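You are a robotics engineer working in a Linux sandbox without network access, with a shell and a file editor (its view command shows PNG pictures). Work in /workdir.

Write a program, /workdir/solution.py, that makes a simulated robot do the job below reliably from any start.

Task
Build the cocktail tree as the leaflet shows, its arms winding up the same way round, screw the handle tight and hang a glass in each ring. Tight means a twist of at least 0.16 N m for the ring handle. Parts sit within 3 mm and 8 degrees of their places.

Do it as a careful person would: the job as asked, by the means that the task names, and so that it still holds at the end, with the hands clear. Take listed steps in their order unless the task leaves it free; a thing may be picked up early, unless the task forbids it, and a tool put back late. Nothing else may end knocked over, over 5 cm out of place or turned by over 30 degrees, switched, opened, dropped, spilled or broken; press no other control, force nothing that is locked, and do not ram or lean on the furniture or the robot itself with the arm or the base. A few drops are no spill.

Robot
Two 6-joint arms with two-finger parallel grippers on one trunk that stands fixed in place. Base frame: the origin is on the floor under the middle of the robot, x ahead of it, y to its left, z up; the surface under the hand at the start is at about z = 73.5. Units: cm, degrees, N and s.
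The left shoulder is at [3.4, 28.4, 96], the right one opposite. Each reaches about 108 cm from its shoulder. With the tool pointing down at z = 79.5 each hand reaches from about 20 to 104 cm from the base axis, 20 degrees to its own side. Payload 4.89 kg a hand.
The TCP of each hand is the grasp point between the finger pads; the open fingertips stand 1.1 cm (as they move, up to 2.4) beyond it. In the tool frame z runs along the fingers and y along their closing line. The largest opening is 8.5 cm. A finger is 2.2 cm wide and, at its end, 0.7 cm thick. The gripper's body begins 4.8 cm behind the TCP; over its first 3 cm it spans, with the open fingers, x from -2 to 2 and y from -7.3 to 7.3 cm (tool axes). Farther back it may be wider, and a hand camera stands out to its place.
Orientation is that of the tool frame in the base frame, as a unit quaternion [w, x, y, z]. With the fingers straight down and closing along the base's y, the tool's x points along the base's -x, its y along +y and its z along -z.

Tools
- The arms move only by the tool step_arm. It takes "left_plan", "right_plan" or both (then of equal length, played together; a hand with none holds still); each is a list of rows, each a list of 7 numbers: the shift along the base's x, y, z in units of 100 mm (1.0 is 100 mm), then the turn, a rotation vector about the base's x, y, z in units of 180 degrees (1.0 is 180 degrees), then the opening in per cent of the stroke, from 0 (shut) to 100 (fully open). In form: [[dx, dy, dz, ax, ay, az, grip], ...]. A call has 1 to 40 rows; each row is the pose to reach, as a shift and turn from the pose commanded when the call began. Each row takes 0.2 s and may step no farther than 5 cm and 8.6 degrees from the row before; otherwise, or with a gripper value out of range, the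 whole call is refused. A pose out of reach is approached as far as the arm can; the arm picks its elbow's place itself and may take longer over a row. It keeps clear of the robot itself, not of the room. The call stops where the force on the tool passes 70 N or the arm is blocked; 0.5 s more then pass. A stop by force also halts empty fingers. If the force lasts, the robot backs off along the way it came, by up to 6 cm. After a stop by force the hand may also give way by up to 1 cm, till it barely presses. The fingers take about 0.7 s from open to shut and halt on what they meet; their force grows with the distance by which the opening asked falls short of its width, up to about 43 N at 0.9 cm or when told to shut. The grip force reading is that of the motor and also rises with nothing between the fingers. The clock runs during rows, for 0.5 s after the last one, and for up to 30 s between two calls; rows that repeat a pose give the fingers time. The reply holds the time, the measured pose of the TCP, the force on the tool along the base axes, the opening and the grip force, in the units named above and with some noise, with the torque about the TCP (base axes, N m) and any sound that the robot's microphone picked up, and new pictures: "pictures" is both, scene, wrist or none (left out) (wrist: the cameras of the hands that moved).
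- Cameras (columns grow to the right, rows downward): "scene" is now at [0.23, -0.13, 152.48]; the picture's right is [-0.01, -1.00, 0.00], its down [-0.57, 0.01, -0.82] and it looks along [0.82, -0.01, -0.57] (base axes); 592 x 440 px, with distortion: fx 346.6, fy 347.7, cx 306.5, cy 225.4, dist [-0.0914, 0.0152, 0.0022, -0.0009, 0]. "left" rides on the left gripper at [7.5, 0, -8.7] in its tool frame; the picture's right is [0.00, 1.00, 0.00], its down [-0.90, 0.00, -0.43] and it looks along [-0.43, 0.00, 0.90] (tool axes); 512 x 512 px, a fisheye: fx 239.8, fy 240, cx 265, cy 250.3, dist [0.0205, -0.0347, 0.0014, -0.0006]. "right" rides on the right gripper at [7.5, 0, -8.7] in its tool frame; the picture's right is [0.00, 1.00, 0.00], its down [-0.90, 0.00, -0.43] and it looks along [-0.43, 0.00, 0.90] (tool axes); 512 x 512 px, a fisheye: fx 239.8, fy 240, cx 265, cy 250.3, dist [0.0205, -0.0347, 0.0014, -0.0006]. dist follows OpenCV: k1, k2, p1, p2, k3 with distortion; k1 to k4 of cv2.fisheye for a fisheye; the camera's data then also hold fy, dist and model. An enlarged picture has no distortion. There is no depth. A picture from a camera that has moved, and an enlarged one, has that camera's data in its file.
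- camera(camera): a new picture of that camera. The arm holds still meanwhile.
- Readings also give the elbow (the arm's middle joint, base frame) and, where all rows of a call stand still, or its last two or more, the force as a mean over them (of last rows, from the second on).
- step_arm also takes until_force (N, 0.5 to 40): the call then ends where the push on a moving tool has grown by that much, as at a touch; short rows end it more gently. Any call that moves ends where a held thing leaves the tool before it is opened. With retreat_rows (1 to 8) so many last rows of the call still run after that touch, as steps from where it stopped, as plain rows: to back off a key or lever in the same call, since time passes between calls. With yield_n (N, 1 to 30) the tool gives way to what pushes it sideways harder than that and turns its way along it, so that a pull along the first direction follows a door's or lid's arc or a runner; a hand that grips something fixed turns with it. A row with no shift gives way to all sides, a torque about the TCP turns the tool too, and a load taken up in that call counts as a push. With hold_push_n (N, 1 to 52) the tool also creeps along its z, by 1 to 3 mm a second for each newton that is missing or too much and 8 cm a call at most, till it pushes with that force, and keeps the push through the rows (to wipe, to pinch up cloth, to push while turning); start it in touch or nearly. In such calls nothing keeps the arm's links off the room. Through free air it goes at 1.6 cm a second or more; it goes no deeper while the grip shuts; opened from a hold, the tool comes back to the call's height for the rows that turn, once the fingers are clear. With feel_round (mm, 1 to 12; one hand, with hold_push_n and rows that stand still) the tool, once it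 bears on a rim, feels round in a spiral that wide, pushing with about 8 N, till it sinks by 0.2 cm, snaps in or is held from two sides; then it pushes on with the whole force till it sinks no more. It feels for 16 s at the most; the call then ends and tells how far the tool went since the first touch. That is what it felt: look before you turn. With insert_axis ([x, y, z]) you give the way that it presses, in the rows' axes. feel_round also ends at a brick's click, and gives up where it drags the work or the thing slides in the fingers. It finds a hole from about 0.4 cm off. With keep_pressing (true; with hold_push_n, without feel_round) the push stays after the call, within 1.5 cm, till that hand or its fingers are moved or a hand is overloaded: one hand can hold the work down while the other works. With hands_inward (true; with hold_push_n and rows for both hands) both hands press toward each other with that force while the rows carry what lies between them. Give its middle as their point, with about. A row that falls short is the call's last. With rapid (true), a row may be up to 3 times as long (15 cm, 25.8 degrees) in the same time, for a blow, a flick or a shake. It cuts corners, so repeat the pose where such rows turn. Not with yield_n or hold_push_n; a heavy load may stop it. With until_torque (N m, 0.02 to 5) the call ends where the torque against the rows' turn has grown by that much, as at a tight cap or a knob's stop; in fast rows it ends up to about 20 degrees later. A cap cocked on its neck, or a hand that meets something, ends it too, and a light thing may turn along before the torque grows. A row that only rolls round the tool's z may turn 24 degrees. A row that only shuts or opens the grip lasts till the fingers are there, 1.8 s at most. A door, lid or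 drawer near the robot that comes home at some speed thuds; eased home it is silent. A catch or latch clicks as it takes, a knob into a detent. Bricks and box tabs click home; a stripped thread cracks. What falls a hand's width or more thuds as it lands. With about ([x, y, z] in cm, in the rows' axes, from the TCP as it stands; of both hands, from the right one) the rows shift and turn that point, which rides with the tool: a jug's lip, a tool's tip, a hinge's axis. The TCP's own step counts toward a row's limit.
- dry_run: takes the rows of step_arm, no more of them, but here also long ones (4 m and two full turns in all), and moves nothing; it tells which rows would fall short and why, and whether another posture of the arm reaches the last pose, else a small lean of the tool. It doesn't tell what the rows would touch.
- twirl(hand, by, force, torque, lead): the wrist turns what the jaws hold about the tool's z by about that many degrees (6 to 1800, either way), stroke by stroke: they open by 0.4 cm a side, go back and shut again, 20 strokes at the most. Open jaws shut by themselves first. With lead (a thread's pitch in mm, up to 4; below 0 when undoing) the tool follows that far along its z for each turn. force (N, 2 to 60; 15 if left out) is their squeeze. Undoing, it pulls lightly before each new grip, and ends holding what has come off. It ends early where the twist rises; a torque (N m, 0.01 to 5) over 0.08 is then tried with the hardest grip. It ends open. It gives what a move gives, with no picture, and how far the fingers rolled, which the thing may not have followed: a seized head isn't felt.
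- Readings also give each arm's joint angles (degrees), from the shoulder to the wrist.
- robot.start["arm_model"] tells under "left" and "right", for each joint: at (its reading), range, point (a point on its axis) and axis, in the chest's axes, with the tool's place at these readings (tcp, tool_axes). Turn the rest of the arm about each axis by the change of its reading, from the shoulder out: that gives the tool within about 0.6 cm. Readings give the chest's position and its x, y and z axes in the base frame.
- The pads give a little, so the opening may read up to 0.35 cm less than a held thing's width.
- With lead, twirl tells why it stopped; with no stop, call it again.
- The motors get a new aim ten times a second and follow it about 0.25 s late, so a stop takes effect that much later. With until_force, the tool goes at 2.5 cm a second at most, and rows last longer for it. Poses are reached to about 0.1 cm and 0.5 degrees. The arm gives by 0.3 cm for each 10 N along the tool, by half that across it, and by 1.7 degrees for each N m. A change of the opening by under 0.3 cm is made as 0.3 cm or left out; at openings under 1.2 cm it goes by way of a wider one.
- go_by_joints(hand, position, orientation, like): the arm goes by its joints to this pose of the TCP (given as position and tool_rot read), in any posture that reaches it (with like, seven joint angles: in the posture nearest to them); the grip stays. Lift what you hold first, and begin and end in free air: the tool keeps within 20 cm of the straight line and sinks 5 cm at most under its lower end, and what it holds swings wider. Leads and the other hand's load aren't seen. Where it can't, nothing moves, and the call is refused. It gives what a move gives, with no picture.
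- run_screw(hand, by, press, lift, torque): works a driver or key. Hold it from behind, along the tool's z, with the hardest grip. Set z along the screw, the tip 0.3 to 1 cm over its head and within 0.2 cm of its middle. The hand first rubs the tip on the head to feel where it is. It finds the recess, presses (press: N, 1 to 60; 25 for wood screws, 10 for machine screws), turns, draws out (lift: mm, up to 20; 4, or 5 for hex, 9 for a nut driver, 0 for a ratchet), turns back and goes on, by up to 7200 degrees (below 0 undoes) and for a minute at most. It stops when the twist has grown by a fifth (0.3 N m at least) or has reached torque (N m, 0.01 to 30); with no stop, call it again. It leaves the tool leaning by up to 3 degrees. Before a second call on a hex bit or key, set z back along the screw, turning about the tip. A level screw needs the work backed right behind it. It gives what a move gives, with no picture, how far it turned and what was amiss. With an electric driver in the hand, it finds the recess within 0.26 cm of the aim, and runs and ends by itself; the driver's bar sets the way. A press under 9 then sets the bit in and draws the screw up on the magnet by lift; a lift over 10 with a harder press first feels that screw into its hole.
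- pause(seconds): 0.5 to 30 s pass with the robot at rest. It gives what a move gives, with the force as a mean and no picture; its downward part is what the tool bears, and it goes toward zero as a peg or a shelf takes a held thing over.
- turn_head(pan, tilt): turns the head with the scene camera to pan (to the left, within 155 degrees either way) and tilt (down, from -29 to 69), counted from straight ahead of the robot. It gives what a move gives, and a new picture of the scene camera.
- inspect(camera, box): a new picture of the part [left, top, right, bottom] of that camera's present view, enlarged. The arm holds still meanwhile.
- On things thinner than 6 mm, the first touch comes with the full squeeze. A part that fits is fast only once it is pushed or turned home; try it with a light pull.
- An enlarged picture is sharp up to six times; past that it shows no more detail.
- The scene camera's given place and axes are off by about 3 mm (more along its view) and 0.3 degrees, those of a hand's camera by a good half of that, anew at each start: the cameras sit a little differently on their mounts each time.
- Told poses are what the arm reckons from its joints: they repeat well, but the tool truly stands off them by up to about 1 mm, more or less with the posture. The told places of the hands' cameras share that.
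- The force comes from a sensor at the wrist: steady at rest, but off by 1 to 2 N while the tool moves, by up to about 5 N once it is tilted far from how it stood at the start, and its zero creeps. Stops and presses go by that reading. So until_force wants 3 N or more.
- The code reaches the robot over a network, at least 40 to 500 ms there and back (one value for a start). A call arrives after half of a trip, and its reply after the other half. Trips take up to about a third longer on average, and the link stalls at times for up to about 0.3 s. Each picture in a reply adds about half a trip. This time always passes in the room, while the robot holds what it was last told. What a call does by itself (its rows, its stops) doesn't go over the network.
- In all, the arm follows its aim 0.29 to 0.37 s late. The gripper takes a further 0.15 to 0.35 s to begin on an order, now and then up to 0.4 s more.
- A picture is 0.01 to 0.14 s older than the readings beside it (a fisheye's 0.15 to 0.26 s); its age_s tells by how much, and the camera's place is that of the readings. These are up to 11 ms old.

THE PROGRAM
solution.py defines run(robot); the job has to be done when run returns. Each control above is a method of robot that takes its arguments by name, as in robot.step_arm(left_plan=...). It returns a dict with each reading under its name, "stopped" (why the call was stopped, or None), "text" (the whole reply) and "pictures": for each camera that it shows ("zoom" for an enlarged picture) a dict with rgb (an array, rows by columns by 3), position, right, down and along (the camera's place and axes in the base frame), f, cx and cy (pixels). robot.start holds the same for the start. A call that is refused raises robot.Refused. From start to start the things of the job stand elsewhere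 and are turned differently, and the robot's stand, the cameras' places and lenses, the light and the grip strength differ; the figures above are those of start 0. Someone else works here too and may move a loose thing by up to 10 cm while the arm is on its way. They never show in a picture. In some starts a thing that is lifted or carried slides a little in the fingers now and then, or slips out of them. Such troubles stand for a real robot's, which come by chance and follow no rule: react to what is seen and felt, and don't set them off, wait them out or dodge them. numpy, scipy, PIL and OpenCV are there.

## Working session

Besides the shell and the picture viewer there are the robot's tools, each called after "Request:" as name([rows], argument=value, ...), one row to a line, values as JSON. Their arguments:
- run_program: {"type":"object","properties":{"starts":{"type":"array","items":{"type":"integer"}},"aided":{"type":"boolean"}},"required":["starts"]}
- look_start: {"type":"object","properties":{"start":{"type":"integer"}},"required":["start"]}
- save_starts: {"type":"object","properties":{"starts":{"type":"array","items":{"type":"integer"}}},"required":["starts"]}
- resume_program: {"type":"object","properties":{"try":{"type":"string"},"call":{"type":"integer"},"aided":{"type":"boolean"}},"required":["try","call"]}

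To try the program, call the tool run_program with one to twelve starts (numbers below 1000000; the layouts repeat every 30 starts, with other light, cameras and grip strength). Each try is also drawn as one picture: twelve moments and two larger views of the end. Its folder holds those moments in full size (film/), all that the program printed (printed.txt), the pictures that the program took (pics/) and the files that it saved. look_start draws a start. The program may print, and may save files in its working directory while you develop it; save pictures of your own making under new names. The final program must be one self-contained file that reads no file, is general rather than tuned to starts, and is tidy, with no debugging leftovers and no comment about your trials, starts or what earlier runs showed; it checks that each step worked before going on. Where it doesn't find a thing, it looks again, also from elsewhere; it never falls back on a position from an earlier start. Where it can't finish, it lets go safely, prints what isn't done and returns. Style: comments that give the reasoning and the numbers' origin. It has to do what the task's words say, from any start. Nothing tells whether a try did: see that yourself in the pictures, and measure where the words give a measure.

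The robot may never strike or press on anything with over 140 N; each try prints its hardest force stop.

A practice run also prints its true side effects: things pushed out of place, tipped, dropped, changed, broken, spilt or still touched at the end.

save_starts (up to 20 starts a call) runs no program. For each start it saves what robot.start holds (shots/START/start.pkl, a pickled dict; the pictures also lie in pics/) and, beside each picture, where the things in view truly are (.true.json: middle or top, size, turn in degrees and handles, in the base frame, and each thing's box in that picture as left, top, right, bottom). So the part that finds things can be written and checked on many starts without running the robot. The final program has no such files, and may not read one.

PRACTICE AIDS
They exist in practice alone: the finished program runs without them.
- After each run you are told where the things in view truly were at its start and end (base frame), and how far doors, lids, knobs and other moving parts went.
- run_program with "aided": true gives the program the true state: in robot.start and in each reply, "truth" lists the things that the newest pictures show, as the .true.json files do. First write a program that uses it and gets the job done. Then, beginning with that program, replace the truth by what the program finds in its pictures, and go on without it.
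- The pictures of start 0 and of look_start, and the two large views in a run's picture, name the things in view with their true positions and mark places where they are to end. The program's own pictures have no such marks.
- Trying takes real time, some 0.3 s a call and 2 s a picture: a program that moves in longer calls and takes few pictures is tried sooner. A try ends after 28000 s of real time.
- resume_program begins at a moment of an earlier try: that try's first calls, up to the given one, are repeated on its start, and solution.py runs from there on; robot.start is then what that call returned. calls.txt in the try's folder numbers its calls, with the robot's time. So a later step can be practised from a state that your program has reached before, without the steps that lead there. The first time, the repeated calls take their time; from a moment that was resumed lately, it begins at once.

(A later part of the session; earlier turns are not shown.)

```bash
cd /workdir && cat src/1_shapes.py
```

```text
"""Build the cocktail tree, screw its handle tight and hang the five glasses.

The leaflet's order, from the marble base up its five-sided post: the long sleeve, an arm
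pointing at the builder, four times a short spacer and an arm a fifth of a turn further
counter-clockwise (seen from above), the top collar, the ring handle, a glass in each ring.

Things are found by fitting the outlines of their known shapes to the pictures: roughly with
the head camera, then closely with the camera of the hand that takes them.
Units: cm, degrees and N, in the robot's base frame.
"""
import itertools
from collections import Counter, namedtuple

import cv2
import numpy as np
from scipy.ndimage import map_coordinates
from scipy.spatial import cKDTree
from scipy.spatial.transform import Rotation

UP = np.array([0.0, 0.0, 1.0])


class Setback(Exception):
    """A step went wrong in a way that a fresh look and another attempt may mend."""


def unit(v):
    return v / np.maximum(np.linalg.norm(v, axis=-1, keepdims=True), 1e-9)


def heading(angle):
    """Level unit vector(s) at this angle from the base's x."""
    a = np.radians(angle)
    return np.stack([np.cos(a), np.sin(a), np.zeros_like(a)], -1)


def bearing(v):
    return np.degrees(np.arctan2(v[1], v[0]))


def wrap(angle, period=360.0):
    return (angle + period / 2) % period - period / 2


def spin(angle):
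    """Matrix of a turn about the vertical."""
    return Rotation.from_rotvec(UP * np.radians(angle)).as_matrix()


def level_distance(a, b):
    return np.linalg.norm((np.asarray(a) - b)[..., :2], axis=-1)


# ---------------------------------------------------------------------------------------------
# Shapes. A solid tells its edges as seen from an eye (points with tangents, `gap` apart), which
# points lie inside it (to hide edges), and points on its skin (to keep the hands clear of it).

SKIN_DEPTH = 0.025    # points this close under a surface count as outside: no edge hides itself


def line(a, b, gap):
    count = max(2, int(np.linalg.norm(b - a) / gap))
    share = (np.arange(count)[:, None] + 0.5) / count
    return a + (b - a) * share, np.tile(unit(b - a), (count, 1))


def pentagon(radius, z):
    """Corners (the first one twice) of a pentagon with a flat side towards +x."""
    return radius * heading(36.0 + 72 * np.arange(6)) + UP * z


def loop(radius, z, five_sided, gap):
    if five_sided:
        return [line(a, b, gap) for a, b in itertools.pairwise(pentagon(radius, z))]
    angles = np.linspace(0, 360, max(8, int(2 * np.pi * radius / gap)), endpoint=False)
    return [(radius * heading(angles) + UP * z, heading(angles + 90))]


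class Column:
    """Upright round or five-sided solid. Profile and bore list (radius, z) from the bottom up."""

    def __init__(self, profile, bore=(), five_sided=False, five_sided_bore=False, x=0.0):
        self.profile, self.bore = np.array(profile, float), np.array(bore, float)
        self.five_sided, self.five_sided_bore = five_sided, five_sided_bore
        self.centre = np.array([x, 0.0, 0.0])

    def edges(self, eye, gap):
        eye = eye - self.centre
        found = [e for r, z in self.profile for e in loop(r, z, self.five_sided, gap)]
        found += [e for r, z in self.bore for e in loop(r, z, self.five_sided_bore, gap)]
        for (r0, z0), (r1, z1) in itertools.pairwise(self.profile):
            if self.five_sided:
                sides = 36.0 + 72 * np.arange(5)
            else:
                # A cone's outline runs where the sight lines touch its section at eye level.
                cosine = (r0 + (r1 - r0) * (eye[2] - z0) / (z1 - z0)) / (np.hypot(*eye[:2]) + 1e-6)
                half = np.degrees(np.arccos(np.clip(cosine, -1, 1)))
                sides = bearing(eye) + np.array([half, -half]) if abs(cosine) < 0.97 else []
            found += [line(r0 * heading(a) + UP * z0, r1 * heading(a) + UP * z1, gap) for a in sides]
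        return [(points + self.centre, tangents) for points, tangents in found]

    def contains(self, points):
        points = points - self.centre
        z = points[..., 2]

        def radius(five_sided):
            if five_sided:
                return (points @ heading(72.0 * np.arange(5)).T).max(-1) / np.cos(np.radians(36))
            return np.hypot(points[..., 0], points[..., 1])

        outer = np.interp(z, self.profile[:, 1], self.profile[:, 0], left=0, right=0)
        inside = radius(self.five_sided) < outer - SKIN_DEPTH
        if len(self.bore):
            inner = np.interp(z, self.bore[:, 1], self.bore[:, 0])
            inside &= radius(self.five_sided_bore) > inner + SKIN_DEPTH
        return inside

    def skin(self):
        low, high = self.profile[[0, -1], 1]
        levels = np.linspace(low, high, 2 + int(high - low))
        radii = np.interp(levels, self.profile[:, 1], self.profile[:, 0])
        return np.vstack([loop(r, z, False, 1.1)[0][0] for r, z in zip(radii, levels)]) + self.centre


class Bar:
    """Level bar along x, resting on z = 0."""

    def __init__(self, start, end, half_width, height):
        self.low, self.high = np.array([start, -half_width, 0]), np.array([end, half_width, height])

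    def edges(self, eye, gap):
        return [line(np.array([self.low[0], y, z]), np.array([self.high[0], y, z]), gap)
                for y in (self.low[1], self.high[1]) for z in (0, self.high[2])]

    def contains(self, points):
        return ((points > self.low + SKIN_DEPTH) & (points < self.high - SKIN_DEPTH)).all(-1)

    def skin(self):
        return np.vstack([points for points, _ in self.edges(None, 1.0)])


class Hoop:
    """Ring of round wire, standing in the x-z plane."""

    def __init__(self, radius, wire, z):
        self.radius, self.wire, self.centre = radius, wire, UP * z

    def core(self, gap):
        points, tangents = loop(self.radius, 0, False, gap)[0]
        return points[:, [0, 2, 1]] + self.centre, tangents[:, [0, 2, 1]]

    def edges(self, eye, gap):
        points, tangents = self.core(gap)
        across = unit(np.cross(tangents, points - eye)) * self.wire
        return [(points + across, tangents), (points - across, tangents)]

    def contains(self, points):
        x, y, z = np.moveaxis(points - self.centre, -1, 0)
        return np.hypot(np.hypot(x, z) - self.radius, y) < self.wire - 2 * SKIN_DEPTH

    def skin(self):
        points, _ = self.core(1.0)
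        return self.centre + (points - self.centre) * (1 + self.wire / self.radius)


class Kind:
    """A kind of part; its origin is the middle of its underside.

    period: the turn after which it looks the same (0: round). width: across the grip.
    bite: how far below its top the fingertips reach. detail: the piece that close-ups show.
    """

    def __init__(self, name, solids, colour=None, period=0, width=0.0, bite=0.0, detail=None):
        self.name, self.solids, self.colour, self.period = name, solids, colour, period
        self.width, self.bite, self.detail = width, bite, detail or self
        self.skin = np.vstack([solid.skin() for solid in solids])
        low, high = self.skin.min(0), self.skin.max(0)
        self.height, self.middle = high[2], (low + high) / 2
        self.size = np.linalg.norm(self.skin - self.middle, axis=1).max()
        self.radius = solids[0].profile[:, 0].max()


# The kit's measures, read from enlarged pictures of the hand cameras.
BASE_HEIGHT = 2.65
POST_TOP = 23.7       # above the mat; the threaded stud begins here
STUD_TOP = 25.9
POST_RADIUS = 0.855   # to its corners; the arms' holes are 0.03 wider, the spacers' 0.05
ARM_LENGTH = 8.5      # from the hub's axis to the middle of the ring
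RING_HEIGHT = 0.5
GLASS_DROP = 7.05     # a glass's cone meets the ring's bore this far above its foot

STUD = Column([(0.385, POST_TOP), (0.385, STUD_TOP - 0.1), (0.29, STUD_TOP)])
ARM_HUB = Column([(1.6, 0), (1.6, 2)], [(0.885, 0), (0.885, 2)], five_sided_bore=True)
ARM_RING = Column([(2.55, 0), (2.55, RING_HEIGHT)], [(2.1, 0), (2.1, RING_HEIGHT)], x=ARM_LENGTH)

POST_END = Kind('post', [Column([(POST_RADIUS, POST_TOP - 0.5), (0.48, POST_TOP)], five_sided=True), STUD],
                period=72)
HUB = Kind('hub', [ARM_HUB, Bar(1.6, 2.6, 0.36, RING_HEIGHT)], period=360)

BASE = Kind('base', [Column([(7, 0.45), (7, 2.25), (6.6, BASE_HEIGHT)]),
                     Column([(0.8, BASE_HEIGHT), (0.8, POST_TOP - 0.4)]), STUD],
            'white', width=1.55, bite=5.2, detail=POST_END)
SLEEVE = Kind('long sleeve', [Column([(1.6, 0), (1.6, 7.5)], [(0.9, 7.38), (1.02, 7.5)])],
              'dark', width=3.2, bite=2.4)
SPACER = Kind('short spacer', [Column([(1.6, 0), (1.6, 1)], [(0.9, 0.12), (1.02, 1)])],
              'dark', width=3.2, bite=0.86)
# The fingertips stay 0.2 above the spoke, so the hub can be taken from any side.
ARM = Kind('ring arm', [ARM_HUB, Bar(1.6, 6.0, 0.36, RING_HEIGHT), ARM_RING],
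           'brass', period=360, width=3.2, bite=1.3, detail=HUB)
COLLAR = Kind('top collar', [Column([(1.8, 0), (1.8, 0.8)], [(0.44, 0.08), (0.47, 0.8)])],
              'white', width=3.6, bite=0.66)
HANDLE = Kind('ring handle', [Column([(1.3, 0), (1.3, 1.5), (0.9, 2.2)]), Hoop(2.09, 0.39, 4.0)],
              'brass', period=180, width=0.8, bite=3.8)
GLASS = Kind('glass', [Column([(0.4, 3.5), (2.7, 8.3), (2.7, 10)], [(0, 3.8), (2.5, 8.3), (2.5, 10)]),
                       Column([(0.37, 0.6), (0.37, 3.5)]), Column([(1.9, 0.05), (0.37, 0.6)])],
             width=5.4, bite=2.1)
RING = Kind('ring', [ARM_RING, Bar(3.0, 6.0, 0.36, RING_HEIGHT)], period=360)

STACK = [SLEEVE, ARM] + [SPACER, ARM] * 4 + [COLLAR]
KIT = STACK + [HANDLE] + [GLASS] * 5


class Thing:
    """A part of some kind, at a place and turned by a rotation matrix."""

    def __init__(self, kind, place, rot=np.eye(3), score=0.0):
        self.kind, self.place, self.rot, self.score = kind, np.array(place, float), rot, score

    @property
    def yaw(self):
        return bearing(self.rot[:, 0])

    @property
    def tilt(self):
        return np.degrees(np.arccos(min(1.0, self.rot[2, 2])))

    @property
    def middle(self):
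        return self.world(self.kind.middle)

    @property
    def skin(self):
        return self.world(self.kind.skin)

    def world(self, points):
        return points @ self.rot.T + self.place

    def local(self, points):
        return (points - self.place) @ self.rot

    def shifted(self, shift):
        return Thing(self.kind, self.place + shift, self.rot, self.score)

    def carried(self, place, rot):
        """This thing, given in some frame, when that frame stands at place and rot."""
        return Thing(self.kind, rot @ self.place + place, rot @ self.rot, self.score)

    def seen_from(self, place, rot):
        """This thing in the frame that stands at place and rot."""
        return self.carried(-place @ rot, rot.T)

    def hides(self, points, eye):
        """Which points the eye cannot see for this thing."""
        sight = unit(eye - points)
        along = ((self.middle - points) * sight).sum(1)
        miss = np.linalg.norm(points + sight * along[:, None] - self.middle, axis=1)
        near = (miss < self.kind.size + 0.5) & (along > -self.kind.size)
        hidden = np.zeros(len(points), bool)
        if near.any():
            # Fine steps next to the point, where its own body is, then even ones across the thing.
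            across = along[near, None] + np.arange(-self.kind.size, self.kind.size, 0.25)
            close = np.tile([0.08, 0.16, 0.28], (near.sum(), 1))
            steps = np.hstack([close, np.maximum(across, 0.08)])
            probes = self.local(points[near, None] + sight[near, None] * steps[..., None])
            hidden[near] = np.any([solid.contains(probes).any(1) for solid in self.kind.solids], 0)
        return hidden

    def outline(self, eye, gap, others=()):
        """Points and tangents of the edges that the eye sees, with others in the way."""
        edges = [e for solid in self.kind.solids for e in solid.edges(self.local(eye), gap)]
        points = self.world(np.vstack([e[0] for e in edges]))
        tangents = np.vstack([e[1] for e in edges]) @ self.rot.T
        # An edge that runs along the sight line has no direction in the picture.
        seen = np.linalg.norm(np.cross(tangents, unit(points - eye)), axis=1) > 0.25
        for body in (self, *others):
            seen[seen] = ~body.hides(points[seen], eye)
        return points[seen], tangents[seen]
```

```bash
cd /workdir && cat src/2_vision.py
```

```text
# ---------------------------------------------------------------------------------------------
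# Vision

DIRECTIONS = 12       # edge directions told apart when searching


class Picture:
    """An enlarged (so undistorted) picture and its edges. `others` are known to be in view."""

    def __init__(self, shot, mount_error=np.zeros(3), others=()):
        self.rgb, self.others = shot['rgb'], list(others)
        self.eye = np.asarray(shot['position']) + mount_error
        self.axes = np.array([shot['right'], shot['down'], shot['along']])
        self.focal, self.centre = shot['f'], np.array([shot['cx'], shot['cy']])
        self.limit = np.array(self.rgb.shape[1::-1]) - 1
        self.smooth = cv2.GaussianBlur(self.rgb.astype(np.float32), (0, 0), 1.0)
        # Logarithms make edges independent of exposure and colour cast; the 40 calms dark grain.
        tone = np.log(self.smooth + 40)
        gx, gy = (cv2.Sobel(tone, cv2.CV_32F, *order) / 8 for order in ((1, 0), (0, 1)))
        self.tensor = (gx * gx - gy * gy).sum(2), 2 * (gx * gy).sum(2)
        # The calmest quarter of the picture shows the grain; an edge has to stand out from it.
        self.faint = max(0.010, 3.0 * np.percentile(np.hypot(*self.tensor), 25) ** 0.5)
        self.maps = {}

    def project(self, points):
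        local = (points - self.eye) @ self.axes.T
        return local[..., :2] / np.maximum(local[..., 2:], 0.1) * self.focal + self.centre

    def scale(self, point):
        """Pixels per cm at a point."""
        return self.focal / ((point - self.eye) @ self.axes[2])

    def shows(self, pixels, border=0):
        return ((pixels >= border) & (pixels <= self.limit - border)).all(-1)

    def normals(self, points, tangents):
        along = unit(self.project(points + 0.01 * tangents) - self.project(points))
        return np.stack([-along[:, 1], along[:, 0]], 1)

    def strength(self, angle, pixels=None):
        """Contrast across an edge whose normal has this angle, less the contrast along it."""
        a, b = self.tensor if pixels is None else (
            map_coordinates(t, [pixels[..., 1], pixels[..., 0]], order=1) for t in self.tensor)
        return np.sqrt(np.maximum(a * np.cos(2 * angle) + b * np.sin(2 * angle), 0))

    def edge_maps(self, slack):
        """For each direction, how sure (0 to 1) an edge is within `slack` pixels."""
        if slack not in self.maps:
            disc = cv2.getStructuringElement(cv2.MORPH_ELLIPSE, (2 * slack + 1,) * 2)
            maps = []
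            for k in range(DIRECTIONS):
                strength = self.strength(np.pi * k / DIRECTIONS).astype(np.float32)
                sure = strength ** 2 / (strength ** 2 + (1.5 * self.faint) ** 2)
                # Where edges crowd (print, wood grain), one more of them proves little.
                sure = np.maximum(sure - 0.6 * cv2.blur(sure, (8 * slack + 13,) * 2), 0)
                maps.append(cv2.GaussianBlur(cv2.dilate(sure, disc), (0, 0), 0.5 * slack))
            self.maps[slack] = np.array(maps)
        return self.maps[slack]

    def colour_mask(self, colour):
        """Pixels of a part's colour, judged against the grey mat."""
        if colour not in self.maps:
            tone = np.log(self.smooth + 5)
            cast = np.abs(tone - tone[..., 1:2]).max(2)
            grey = (cast < 0.25) & (self.smooth[..., 1] > 60) & (self.smooth[..., 1] < 215)
            mat = np.median(tone[grey], 0) if grey.any() else np.median(tone)
            red, green, blue = np.moveaxis(tone - mat, 2, 0)
            self.maps.update(dark=green < -0.35,
                             white=(green > 0.15) & (blue - green > -0.2),
                             brass=(blue - green < -0.3) & (red - green < 0.6 * (green - blue)))
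        return self.maps[colour]

    def sample(self, image, points, *layer):
        """The image's mean over each row of points, of which 40 % may fall outside at no cost."""
        pixels = self.project(points)
        column, row = np.moveaxis(np.clip(np.rint(pixels), 0, self.limit).astype(int), -1, 0)
        shown = self.shows(pixels)
        return (image[(*layer, row, column)] * shown).sum(1) / np.maximum(shown.sum(1), 0.6 * shown.shape[1])


def match(picture, thing, shifts, slack, count=120):
    """How well the thing's outline lies on edges (0 to 1) at each shift, within slack (cm)."""
    gap = np.clip(thing.kind.size / 12, 0.15, 0.6)
    points, tangents = thing.outline(picture.eye, gap, picture.others)
    if len(points) < 12:
        return np.zeros(len(shifts))
    some = np.linspace(0, len(points) - 1, min(count, len(points))).astype(int)
    points, normals = points[some], picture.normals(points[some], tangents[some])
    direction = np.rint(np.arctan2(normals[:, 1], normals[:, 0]) / np.pi * DIRECTIONS).astype(int)
    maps = picture.edge_maps(max(1, round(slack * picture.scale(thing.middle))))
    return np.concatenate([picture.sample(maps, points + batch[:, None], direction % DIRECTIONS)
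                           for batch in np.array_split(shifts, 1 + len(shifts) // 4000)])


def grid(half_x, half_y, step):
    """Level shifts that fill a rectangle about the origin."""
    x, y = (step * np.arange(-int(half / step), int(half / step) + 1) for half in (half_x, half_y))
    return np.stack(np.meshgrid(x, y, [0.0]), -1).reshape(-1, 3)


def search(picture, thing, reach, step, turns=(0,), rises=(0,)):
    """The best match for a thing within `reach` of where it is thought to be."""
    shifts = np.vstack([grid(reach, reach, step) + UP * rise for rise in rises])
    best = Thing(thing.kind, thing.place, thing.rot, -1.0)
    for turn in turns:
        turned = Thing(thing.kind, thing.place, spin(turn) @ thing.rot)
        scores = match(picture, turned, shifts, 0.5 * step)
        if scores.max() > best.score:
            best = Thing(thing.kind, thing.place + shifts[scores.argmax()], turned.rot, scores.max())
    return best


def edge_offsets(picture, points, normals, reach):
    """Pixels from each point to the best edge along its normal, and whether there is one."""
    steps = np.arange(-np.ceil(reach) - 1, np.ceil(reach) + 1.1, 0.5)
    probes = picture.project(points)[:, None] + steps[:, None] * normals[:, None]
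    strength = picture.strength(np.arctan2(normals[:, 1:], normals[:, :1]), probes)
    before, here, after = strength[:, :-2], strength[:, 1:-1], strength[:, 2:]
    # Any clear ridge counts nearly as much as the strongest, so the nearest tends to win.
    merit = ((here >= before) & (here > after) & (here > picture.faint)) * (
        here / (here + 3 * picture.faint) * np.exp(-0.5 * (steps[1:-1] / reach) ** 2))
    index = np.arange(len(points)), merit.argmax(1)
    bend = np.minimum(before[index] - 2 * here[index] + after[index], -1e-9)
    between = np.clip(0.5 * (before[index] - after[index]) / bend, -0.5, 0.5)
    return steps[1:-1][index[1]] + 0.5 * between, merit[index] > 0


def refine(pictures, thing, slack, rise=0.0, tilt=0.0):
    """Pull the outline onto the edges, starting within `slack` of them.

    rise (cm) and tilt (degrees) tell how far the thing may differ in height and from its present
    axis. The result's score is the share of the outline that lies on an edge.
    """
    start, kind = thing, thing.kind
    # Expected spread of shift and turn; the edges' own is taken as 0.1 cm, as their errors go together.
    spread = np.maximum([1, 1, rise, *np.radians([tilt, tilt, 10 if kind.period else 0])], 1e-5)
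    for reach in slack * np.array([1, 1, 0.7, 0.5, 0.35, 0.25, 0.15, 0.15]):
        rows, offsets, weights, close = [], [], [], []
        for picture in pictures:
            scale = picture.scale(thing.middle)
            points, tangents = thing.outline(picture.eye, max(0.06, 6 / scale), picture.others)
            shown = picture.shows(picture.project(points), 4)
            points, normals = points[shown], picture.normals(points[shown], tangents[shown])
            pixels = max(reach * scale, 2.5)
            offset, found = edge_offsets(picture, points, normals, pixels)
            moved = picture.project(points[:, None] + 0.01 * np.eye(3)) - picture.project(points)[:, None]
            slope = (moved * normals[:, None]).sum(2) / (0.01 * scale)
            rows.append(np.hstack([slope, np.cross(points - thing.middle, slope)]))
            offsets.append(offset / scale)
            weights.append(found / (1 + (2 * offset / pixels) ** 2) ** 2)
            close.append(found & (np.abs(offset) < max(1.5, 0.02 * scale)))
        rows, offsets, weights, close = map(np.concatenate, (rows, offsets, weights, close))
        if len(rows) < 20:
            return Thing(kind, start.place, start.rot, 0.0)
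        gone = np.r_[thing.middle - start.middle, Rotation.from_matrix(thing.rot @ start.rot.T).as_rotvec()]
        weighted = rows.T * weights / 0.1 ** 2
        step = np.linalg.solve(weighted @ rows + np.diag(spread ** -2), weighted @ offsets - gone / spread ** 2)
        rot = Rotation.from_rotvec(step[3:]).as_matrix() @ thing.rot
        thing = Thing(kind, thing.middle + step[:3] - rot @ kind.middle, rot, close.mean())
    return thing


def locate(picture, thing, reach, turn=0.0, rise=0.0, tilt=0.0):
    """Search a close picture for the thing, within reach and rise (cm) and turn (degrees)."""
    step = max(0.05, reach / 12)
    turn_step = np.degrees(1.5 * step / thing.kind.size) if thing.kind.period else 0.0
    turns = np.linspace(-turn, turn, 1 + 2 * int(np.ceil(turn / turn_step))) if turn_step else (0,)
    found = search(picture, thing, reach, step, turns, 0.3 * np.arange(-int(rise / 0.3), int(rise / 0.3) + 1))
    if step > 0.1:
        found = search(picture, found, step, step / 3, {-0.4 * turn_step, 0, 0.4 * turn_step})
    return refine([picture], found, 0.12, rise, tilt)


def crowded(thing, others):
    """Whether the thing would stand where another one is."""
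    return any(level_distance(thing.place, other.place) < 0.8 * (thing.kind.radius + other.kind.radius)
               for other in others)


def candidates(picture, kind, places, most):
    """The likeliest things of a kind that stand at some of these places."""
    places = places[picture.shows(picture.project(places + kind.middle[2] * UP))]
    radius, top = kind.solids[0].profile[-1]
    face = 0.8 * radius * heading(np.arange(0, 360, 30.0)) + UP * top

    def coloured(places):
        return picture.sample(picture.colour_mask(kind.colour), face + places[:, None])

    if kind.colour:
        # Colour rules out nearly all places before the outline is tried.
        places = places[coloured(places) > 0.55]
    if not len(places):
        return []
    # A part that is not round is first sought by its round hub alone.
    probe = Thing(Kind('hub', kind.solids[:1]) if kind.period else kind, places.mean(0))
    scores, found = match(picture, probe, places - probe.place, 0.12, 60), []
    while len(found) < most and len(places) and scores.max() > 0.25:
        thing = Thing(kind, places[scores.argmax()])
        rest = level_distance(places, thing.place) > 1.6 * kind.radius
        places, scores = places[rest], scores[rest]
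        centre = thing.place[None] + kind.middle[2] * UP
        if crowded(thing, picture.others) or any(o.hides(centre, picture.eye)[0] for o in picture.others):
            continue
        thing = search(picture, thing, 0.5, 0.25, np.arange(0, kind.period or 1, 8.0))
        thing = search(picture, thing, 0.3, 0.15, np.arange(-6, 7, 2) if kind.period else (0,))
        thing = refine([picture], thing, 0.2)
        thing.score = match(picture, thing, np.zeros((1, 3)), 0.08, 200)[0]
        if kind.colour:
            thing.score *= min(1.0, coloured(thing.place[None])[0] / 0.7)
        found.append(thing)
    return found


def take_stock(pictures, wanted, places):
    """The best matches for the wanted kinds and counts; what is found hides what lies behind it."""
    found = []
    for kind in (BASE, SLEEVE, ARM, HANDLE, COLLAR, SPACER, GLASS):
        best = []
        offered = [thing for picture in pictures if wanted[kind]
                   for thing in candidates(picture, kind, places, wanted[kind] + 2)]
        for thing in sorted(offered, key=lambda thing: -thing.score):
            if len(best) < wanted[kind] and thing.score > 0.44 and not crowded(thing, best):
                best.append(thing)
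        for picture in pictures:
            picture.others += best
        found += best
    return found
```

```bash
cd /workdir && cat src/3_motion.py
```

```text
# ---------------------------------------------------------------------------------------------
# Motion. A pose is [x, y, z, yaw, lean]. The fingers always close along a level line, square to
# the yaw. At lean 0 they point down; a positive lean swings their tips towards the yaw and puts
# the hand's camera underneath, a negative one swings them away and puts the camera on top.

RISE = np.array([0.0, 0.0, 1.0, 0.0, 0.0])

# The arms' measures, as robot.start['arm_model'] gives them.
SHOULDER = np.array([6.0, 42.0, 0.0])     # where the first two joints' axes meet, from the chest
UPPER_ARM, FOREARM, WRIST_OFFSET, WRIST_LINK, TOOL_LENGTH = 42.5, 39.2, 13.4, 10.0, 24.2
ROLL_LIMIT = 171.0    # the last joint stops at 175
LINK_RADIUS = 5.0     # generous for the forearm and the wrist's housings
STROKE = 8.5
PAD_HALF_WIDTH = 1.1

FAST, STEADY, SLOW = 4.5, 2.5, 0.8        # cm a row
CLUTTER_HEIGHT = 25.0                     # the leaflet, the tallest thing beside the mat, is 23


def attitude(pose):
    """Rotation matrices of poses; their columns are the tool's axes."""
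    yaw, lean = pose[..., 3], np.radians(pose[..., 4:])
    along, across = heading(yaw) * np.sin(lean) - UP * np.cos(lean), heading(yaw + 90)
    return np.stack([np.cross(across, along), across, along], -1)


def finger_reach(width):
    """How far the fingertips stand beyond the TCP: they swing on links 5.7 long."""
    return np.sqrt(5.7 ** 2 - (width / 2 - 0.55) ** 2) - 3.27


def hand_boxes(width):
    """Low and high corners of boxes, in the tool's frame, that cover the hand's +y half."""
    half, tip = width / 2, finger_reach(width)
    boxes = np.array([[-1.1, half, tip - 3.8, 1.1, half + 0.9, tip],                  # pad
                      [-1.4, half, tip - 5.8, 1.4, half + 3.3, tip - 3.7],            # finger's root
                      [-2.0, half, -4.8, 2.0, half + 1.6, max(tip - 4.0, -4.8)],      # its inner link
                      [-2.0, 0.0, -9.8, 2.0, min(half + 4.6, 7.3), -4.8],             # knuckles
                      [-3.8, 0.0, -15.0, 3.8, 3.8, -8.0],                             # body
                      [-5.5, 0.0, -11.7, 10.0, 1.7, -8.0]])                           # camera's bracket
    return boxes[:, :3], boxes[:, 3:]


def grip_poses(thing, yaws, lean):
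    """Poses that take an upright thing from these yaws.

    A leaning pad dips with one corner; that corner goes beside the thing's axis, so the pads
    bear on it along an upright line even where it is only 1 cm high.
    """
    yaws, kind, slant = np.asarray(yaws, float), thing.kind, np.radians(lean)
    tip, corner = finger_reach(kind.width), PAD_HALF_WIDTH * np.clip(lean / 35, -1, 1)
    ahead = tip * np.sin(slant) - corner * np.cos(slant)
    dip = tip * np.cos(slant) + PAD_HALF_WIDTH * abs(np.sin(slant))
    places = thing.place + UP * (kind.height - kind.bite + dip) - ahead * heading(yaws)
    return np.concatenate([places, yaws[..., None], np.full_like(yaws, lean)[..., None]], -1)


def fill_in(corners, pace):
    """Poses along straight legs, at most `pace` cm and 7 degrees apart (a row allows 8.6)."""
    legs = []
    for a, b in itertools.pairwise(corners):
        count = max(np.linalg.norm((b - a)[:3]) / pace, np.linalg.norm((b - a)[3:]) / 7, 1)
        legs.append(np.linspace(a, b, 1 + int(np.ceil(count)))[1:])
    return legs


class Room:
    """What a hand keeps clear of: known things, the table, and unknown clutter round the kit."""

    def __init__(self, things, mat, free_area):
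        self.points = np.vstack([thing.skin for thing in things] + [np.zeros(3)])
        self.nearest, self.mat, (self.low, self.high) = cKDTree(self.points), mat, free_area

    def over_clutter(self, points):
        x, y, z = np.moveaxis(points, -1, 0)
        inside = np.minimum.reduce([self.high[0] - x, self.high[1] - y, y - self.low[1]])
        return np.maximum.reduce([inside, self.low[0] - x, z - self.mat - CLUTTER_HEIGHT])

    def clearance(self, points):
        return np.minimum.reduce([self.nearest.query(points, distance_upper_bound=10)[0],
                                  points[..., 2] - self.mat, self.over_clutter(points)])


def enlarge(robot, name, lens, local, radius):
    """Enlarged picture of a ball about a point, which is given in the camera's frame."""
    size = np.array(lens['rgb'].shape[1::-1])
    off_axis = np.hypot(*local[:2]) + 1e-9
    angle = np.arctan2(off_axis, local[2])
    if lens.get('model') == 'fisheye':
        spread, stretch = angle, 1.0
    else:
        spread, stretch = np.tan(angle), 1 / np.cos(angle)
    spread *= 1 + lens['dist'][0] * spread ** 2 + lens['dist'][1] * spread ** 4
    # Past six times an enlargement shows no more detail.
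    share = np.clip(2 * lens['f'] * stretch * radius / np.linalg.norm(local) / size[0], 1 / 6, 0.9)
    half = share * size / 2
    middle = np.clip([lens['cx'], lens['cy']] + lens['f'] * spread * local[:2] / off_axis, half, size - half)
    box = [int(v) for v in (*(middle - half), *(middle + half))]
    return robot.inspect(camera=name, box=box)['pictures']['zoom']


class Hand:
    """One arm with its gripper and camera. `load` is what it holds, in the tool's frame."""

    def __init__(self, robot, side):
        self.robot, self.side, self.reply = robot, side, robot.start
        self.outward = 1 if side == 'left' else -1
        self.shoulder = robot.start['chest position'] + SHOULDER * [1, self.outward, 1]
        # In front of the shoulder and to the side: out of the head camera's view of the table.
        self.rest = np.r_[self.shoulder + [42, 14 * self.outward, 8], 0, 0]
        self.load, self.opening = None, STROKE
        self.take_measured_pose()
        self.lens = robot.start['pictures'][side]
        self.camera_place = (self.lens['position'] - self.place) @ self.rot
        self.camera_axes = np.array([self.lens[axis] for axis in ('right', 'down', 'along')]) @ self.rot
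        self.mount_error = np.zeros(3)

    def reading(self, name):
        return np.asarray(self.reply[f'{self.side}_{name}'])

    @property
    def place(self):
        return self.reading('position')

    @property
    def rot(self):
        return Rotation.from_quat(np.roll(self.reading('tool_rot'), -1)).as_matrix()

    @property
    def held(self):
        """The load, where it is in the room."""
        return self.load.carried(self.place, self.rot)

    def take_measured_pose(self):
        rot = self.rot
        self.aim = self.place, rot
        yaw = bearing(rot[:, 1]) - 90
        lean = np.degrees(np.arctan2(rot[:, 2] @ heading(yaw), -rot[2, 2]))
        self.pose = self.unwound(np.r_[self.place, yaw, lean])

    def posture(self, poses):
        """For poses: the arm's spare reach, the last joint's roll, the bearing of the arm's plane,
        and points along its forearm and wrist."""
        _, across, along = np.moveaxis(attitude(poses), -1, 0)
        wrist = poses[..., :3] - TOOL_LENGTH * along
        x, y, _ = np.moveaxis(wrist - self.shoulder, -1, 0)
        aside = np.arcsin(np.minimum(WRIST_OFFSET / np.hypot(x, y), 1))
        plane = np.degrees(np.arctan2(y, x) + self.outward * aside)
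        forward, normal = heading(plane), heading(plane + 90)
        link = unit(np.cross(along, normal))
        roll = np.degrees(np.arctan2(-(across * link).sum(-1), (across * np.cross(link, along)).sum(-1)))
        joint = wrist - WRIST_LINK * link
        end = joint + self.outward * WRIST_OFFSET * normal
        span = np.linalg.norm(end - self.shoulder, axis=-1)
        bend = np.arccos(np.clip((UPPER_ARM ** 2 + span ** 2 - FOREARM ** 2) / (2 * UPPER_ARM * span), -1, 1))
        slope = (np.arcsin((end - self.shoulder)[..., 2] / span) + bend)[..., None]
        elbow = self.shoulder + UPPER_ARM * (forward * np.cos(slope) + UP * np.sin(slope))
        links = [(end, elbow, np.linspace(0, 0.6, 7)), (end, joint, np.linspace(-0.15, 1, 5)),
                 (joint, wrist, np.linspace(-0.3, 1, 5)), (wrist, poses[..., :3], np.linspace(-0.12, 0.3, 4))]
        points = np.stack([a + (b - a) * share for a, b, shares in links for share in shares], -2)
        return UPPER_ARM + FOREARM - span, roll, plane, points

    def unwound(self, pose):
        """The pose with its yaw counted as the last joint counts it, which cannot turn past its stop."""
        _, roll, plane, _ = self.posture(pose)
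        return np.r_[pose[:3], plane + roll + wrap(pose[3] - plane - roll), pose[4]]

    def clearance(self, poses, room, width, load=None):
        """Least gap to the room at each pose, up to 4 cm; negative where the arm cannot get there."""
        spare, roll, _, links = self.posture(poses)
        gaps = np.full(len(poses), -9.0)
        good = (spare > 0.3) & (np.abs(roll) < ROLL_LIMIT)
        if not good.any():
            return gaps
        places, rots = poses[good, :3], attitude(poses[good])
        low, high = hand_boxes(width)

        def in_room(points):
            return places[:, None] + points @ rots.transpose(0, 2, 1)

        corners = np.array([[(x, y, z) for x in (a[0], b[0]) for y in (-b[1], b[1]) for z in (a[2], b[2])]
                            for a, b in zip(low, high)])
        gap = np.minimum.reduce([room.clearance(links[good]).min(1) - LINK_RADIUS,
                                 room.over_clutter(in_room(np.vstack(corners))).min(1),
                                 in_room(np.vstack(corners[3:]))[..., 2].min(1) - room.mat])
        if load is not None:
            gap = np.minimum(gap, room.clearance(in_room(load.skin[::2])).min(1))
        # The boxes lie within 12 cm of a point 7 cm behind the TCP.
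        pairs = cKDTree(places - 7 * rots[..., 2]).sparse_distance_matrix(room.nearest, 16, output_type='ndarray')
        local = np.einsum('ni,nij->nj', room.points[pairs['j']] - places[pairs['i']], rots[pairs['i']])
        local[:, 1] = np.abs(local[:, 1])
        outside = np.maximum(np.maximum(low - local[:, None], local[:, None] - high), 0)
        np.minimum.at(gap, pairs['i'], np.linalg.norm(outside, axis=2).min(1))
        gaps[good] = np.minimum(gap, 4.0)
        return gaps

    def route(self, goal, room):
        """Corners of a short clear way that goes up, across (perhaps round a corner) and down."""
        start, goal = self.unwound(self.pose), self.unwound(goal)
        ends = self.clearance(np.array([start, goal]), room, self.opening, self.load)
        ends[0] = max(ends[0], 0.0)
        ways, dice = [], np.random.default_rng(0)
        for level in np.arange(min(start[2], goal[2]), room.mat + 48, 4.0):
            ways.append([start, *(pose + RISE * max(0, level - pose[2]) for pose in (start, goal)), goal])
        for _ in range(500):
            up, over = (pose + RISE * max(0, dice.uniform(-25, 25)) for pose in (start, goal))
            corner = up + (over - up) * np.clip(dice.uniform(-0.3, 1.3), 0, 1)
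            corner[:3] += dice.uniform([-35, -20, -5], [5, 20, 20])
            corner[4] *= dice.integers(2)
            ways.append([start, up, corner, over, goal])

        def length(way):
            # A row covers 4.5 cm or 7 degrees, and each corner costs a halt.
            legs = np.linalg.norm(np.diff(way, axis=0) * [1, 1, 1, 0.3, 0.3], axis=1)
            return legs.sum() + 10 * np.count_nonzero(legs)

        for way in sorted(ways, key=length):
            poses = np.vstack(fill_in(way, 2.5))
            spare, roll, _, _ = self.posture(poses)
            if spare.min() < 0.3 or np.abs(roll).max() > ROLL_LIMIT or np.abs(np.diff(roll)).max(initial=0) > 60:
                continue
            # The way may be as tight as its ends where it leaves them, but widens to 2.5 cm.
            away = np.linalg.norm(poses[:, None, :3] - np.array([start, goal])[:, :3], axis=2)
            wanted = np.clip((ends - 0.3 + 0.12 * away).min(1), 0.1, 2.5)
            if (self.clearance(poses, room, self.opening, self.load) >= wanted).all():
                return [b for a, b in itertools.pairwise(way) if np.abs(b - a).max() > 0.01]
        raise Setback(f'the {self.side} hand finds no clear way')

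    def play(self, poses, **options):
        """Run through close-set poses. Returns why the robot stopped early, if it did."""
        while len(poses):
            place, rot = self.aim
            turns = Rotation.from_matrix(attitude(poses[:40]) @ rot.T).as_rotvec() / np.pi
            # A rotation vector is unambiguous only below half a turn.
            count = np.append(np.linalg.norm(turns, axis=1) > 0.9, True).argmax()
            rows = np.c_[(poses[:count, :3] - place) / 10, turns[:count], np.full(count, 100 * self.opening / STROKE)]
            self.reply = self.robot.step_arm(**{f'{self.side}_plan': rows.tolist()}, **options)
            if self.reply['stopped']:
                self.take_measured_pose()
                return self.reply['stopped']
            # Rows count from the commanded pose, which is never told. Reckon it from the rows, and
            # blend in the measured pose: fully where they differ by more than the arm's 0.1 cm.
            self.pose, poses = poses[count - 1], poses[count:]
            place, rot = self.pose[:3], attitude(self.pose)
            shift, turn = self.place - place, Rotation.from_matrix(self.rot @ rot.T).as_rotvec()
            trust = 1.0 if np.linalg.norm(shift) > 0.12 or np.linalg.norm(turn) > 0.012 else 0.3
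            self.aim = place + trust * shift, Rotation.from_rotvec(trust * turn).as_matrix() @ rot
        return None

    def move(self, *corners, pace=STEADY, **options):
        """Go straight from corner to corner, halting at each, as the arm follows 0.35 s late."""
        legs = fill_in([self.pose, *map(self.unwound, corners)], pace)
        halts = [np.vstack([leg, leg[-1], leg[-1]]) for leg in legs[:-1]]
        return self.play(np.vstack(halts + legs[-1:]), **options)

    def go(self, *corners, pace=STEADY):
        """A move that nothing should stop."""
        stopped = corners and self.move(*corners, pace=pace)
        if stopped:
            raise Setback(f'the {self.side} hand was stopped: {stopped}')

    def travel(self, goal, room):
        self.go(*self.route(goal, room), pace=FAST if self.load is None else STEADY)

    def set_opening(self, width):
        self.opening = float(np.clip(width, 0, STROKE))
        self.play(np.array([self.pose, self.pose]))

    def pose_for(self, goal, yaw=None):
        """The pose that stands the load upright at the goal's place, and at its yaw if none is given."""
        axis = self.load.rot[:, 2]
        pose = np.array([0, 0, 0, 0, np.degrees(np.arctan2(-axis[0], -axis[2]))])
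        pose[3] = goal.yaw - bearing(attitude(pose) @ self.load.rot[:, 0]) if yaw is None else yaw
        pose[:3] = goal.place - attitude(pose) @ self.load.place
        return pose

    def hides(self, points, eye):
        """Which points the hand's own camera cannot see for the fingers."""
        low, high = (corners[:-1] for corners in hand_boxes(self.reading('width') + 0.2))
        start, ends = (eye - self.place) @ self.rot, (points - self.place) @ self.rot
        ends[:, 1] = np.abs(ends[:, 1])
        # Where, from the eye (0) to the point (1), a sight line crosses each pair of a box's faces.
        crossings = (np.array([low, high])[:, None] - start) / (ends - start + 1e-9)[:, None]
        return (crossings.min(0).max(2) < np.minimum(crossings.max(0).min(2), 1)).any(1)

    def look(self, point, radius, others=()):
        local = self.camera_axes @ ((point - self.place) @ self.rot - self.camera_place)
        shot = enlarge(self.robot, self.side, self.lens, local, radius)
        return Picture(shot, self.rot @ self.mount_error, [self, *others])

    def measure(self, thing, reach, turn=6.0, rise=0.0, tilt=0.0, others=()):
        """The thing as a close-up shows it, and that picture."""
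        detail = Thing(thing.kind.detail, thing.place, thing.rot)
        picture = self.look(detail.middle, detail.kind.size + reach, others)
        seen = locate(picture, detail, reach, turn, rise, tilt)
        return Thing(thing.kind, seen.place, seen.rot, seen.score), picture
```

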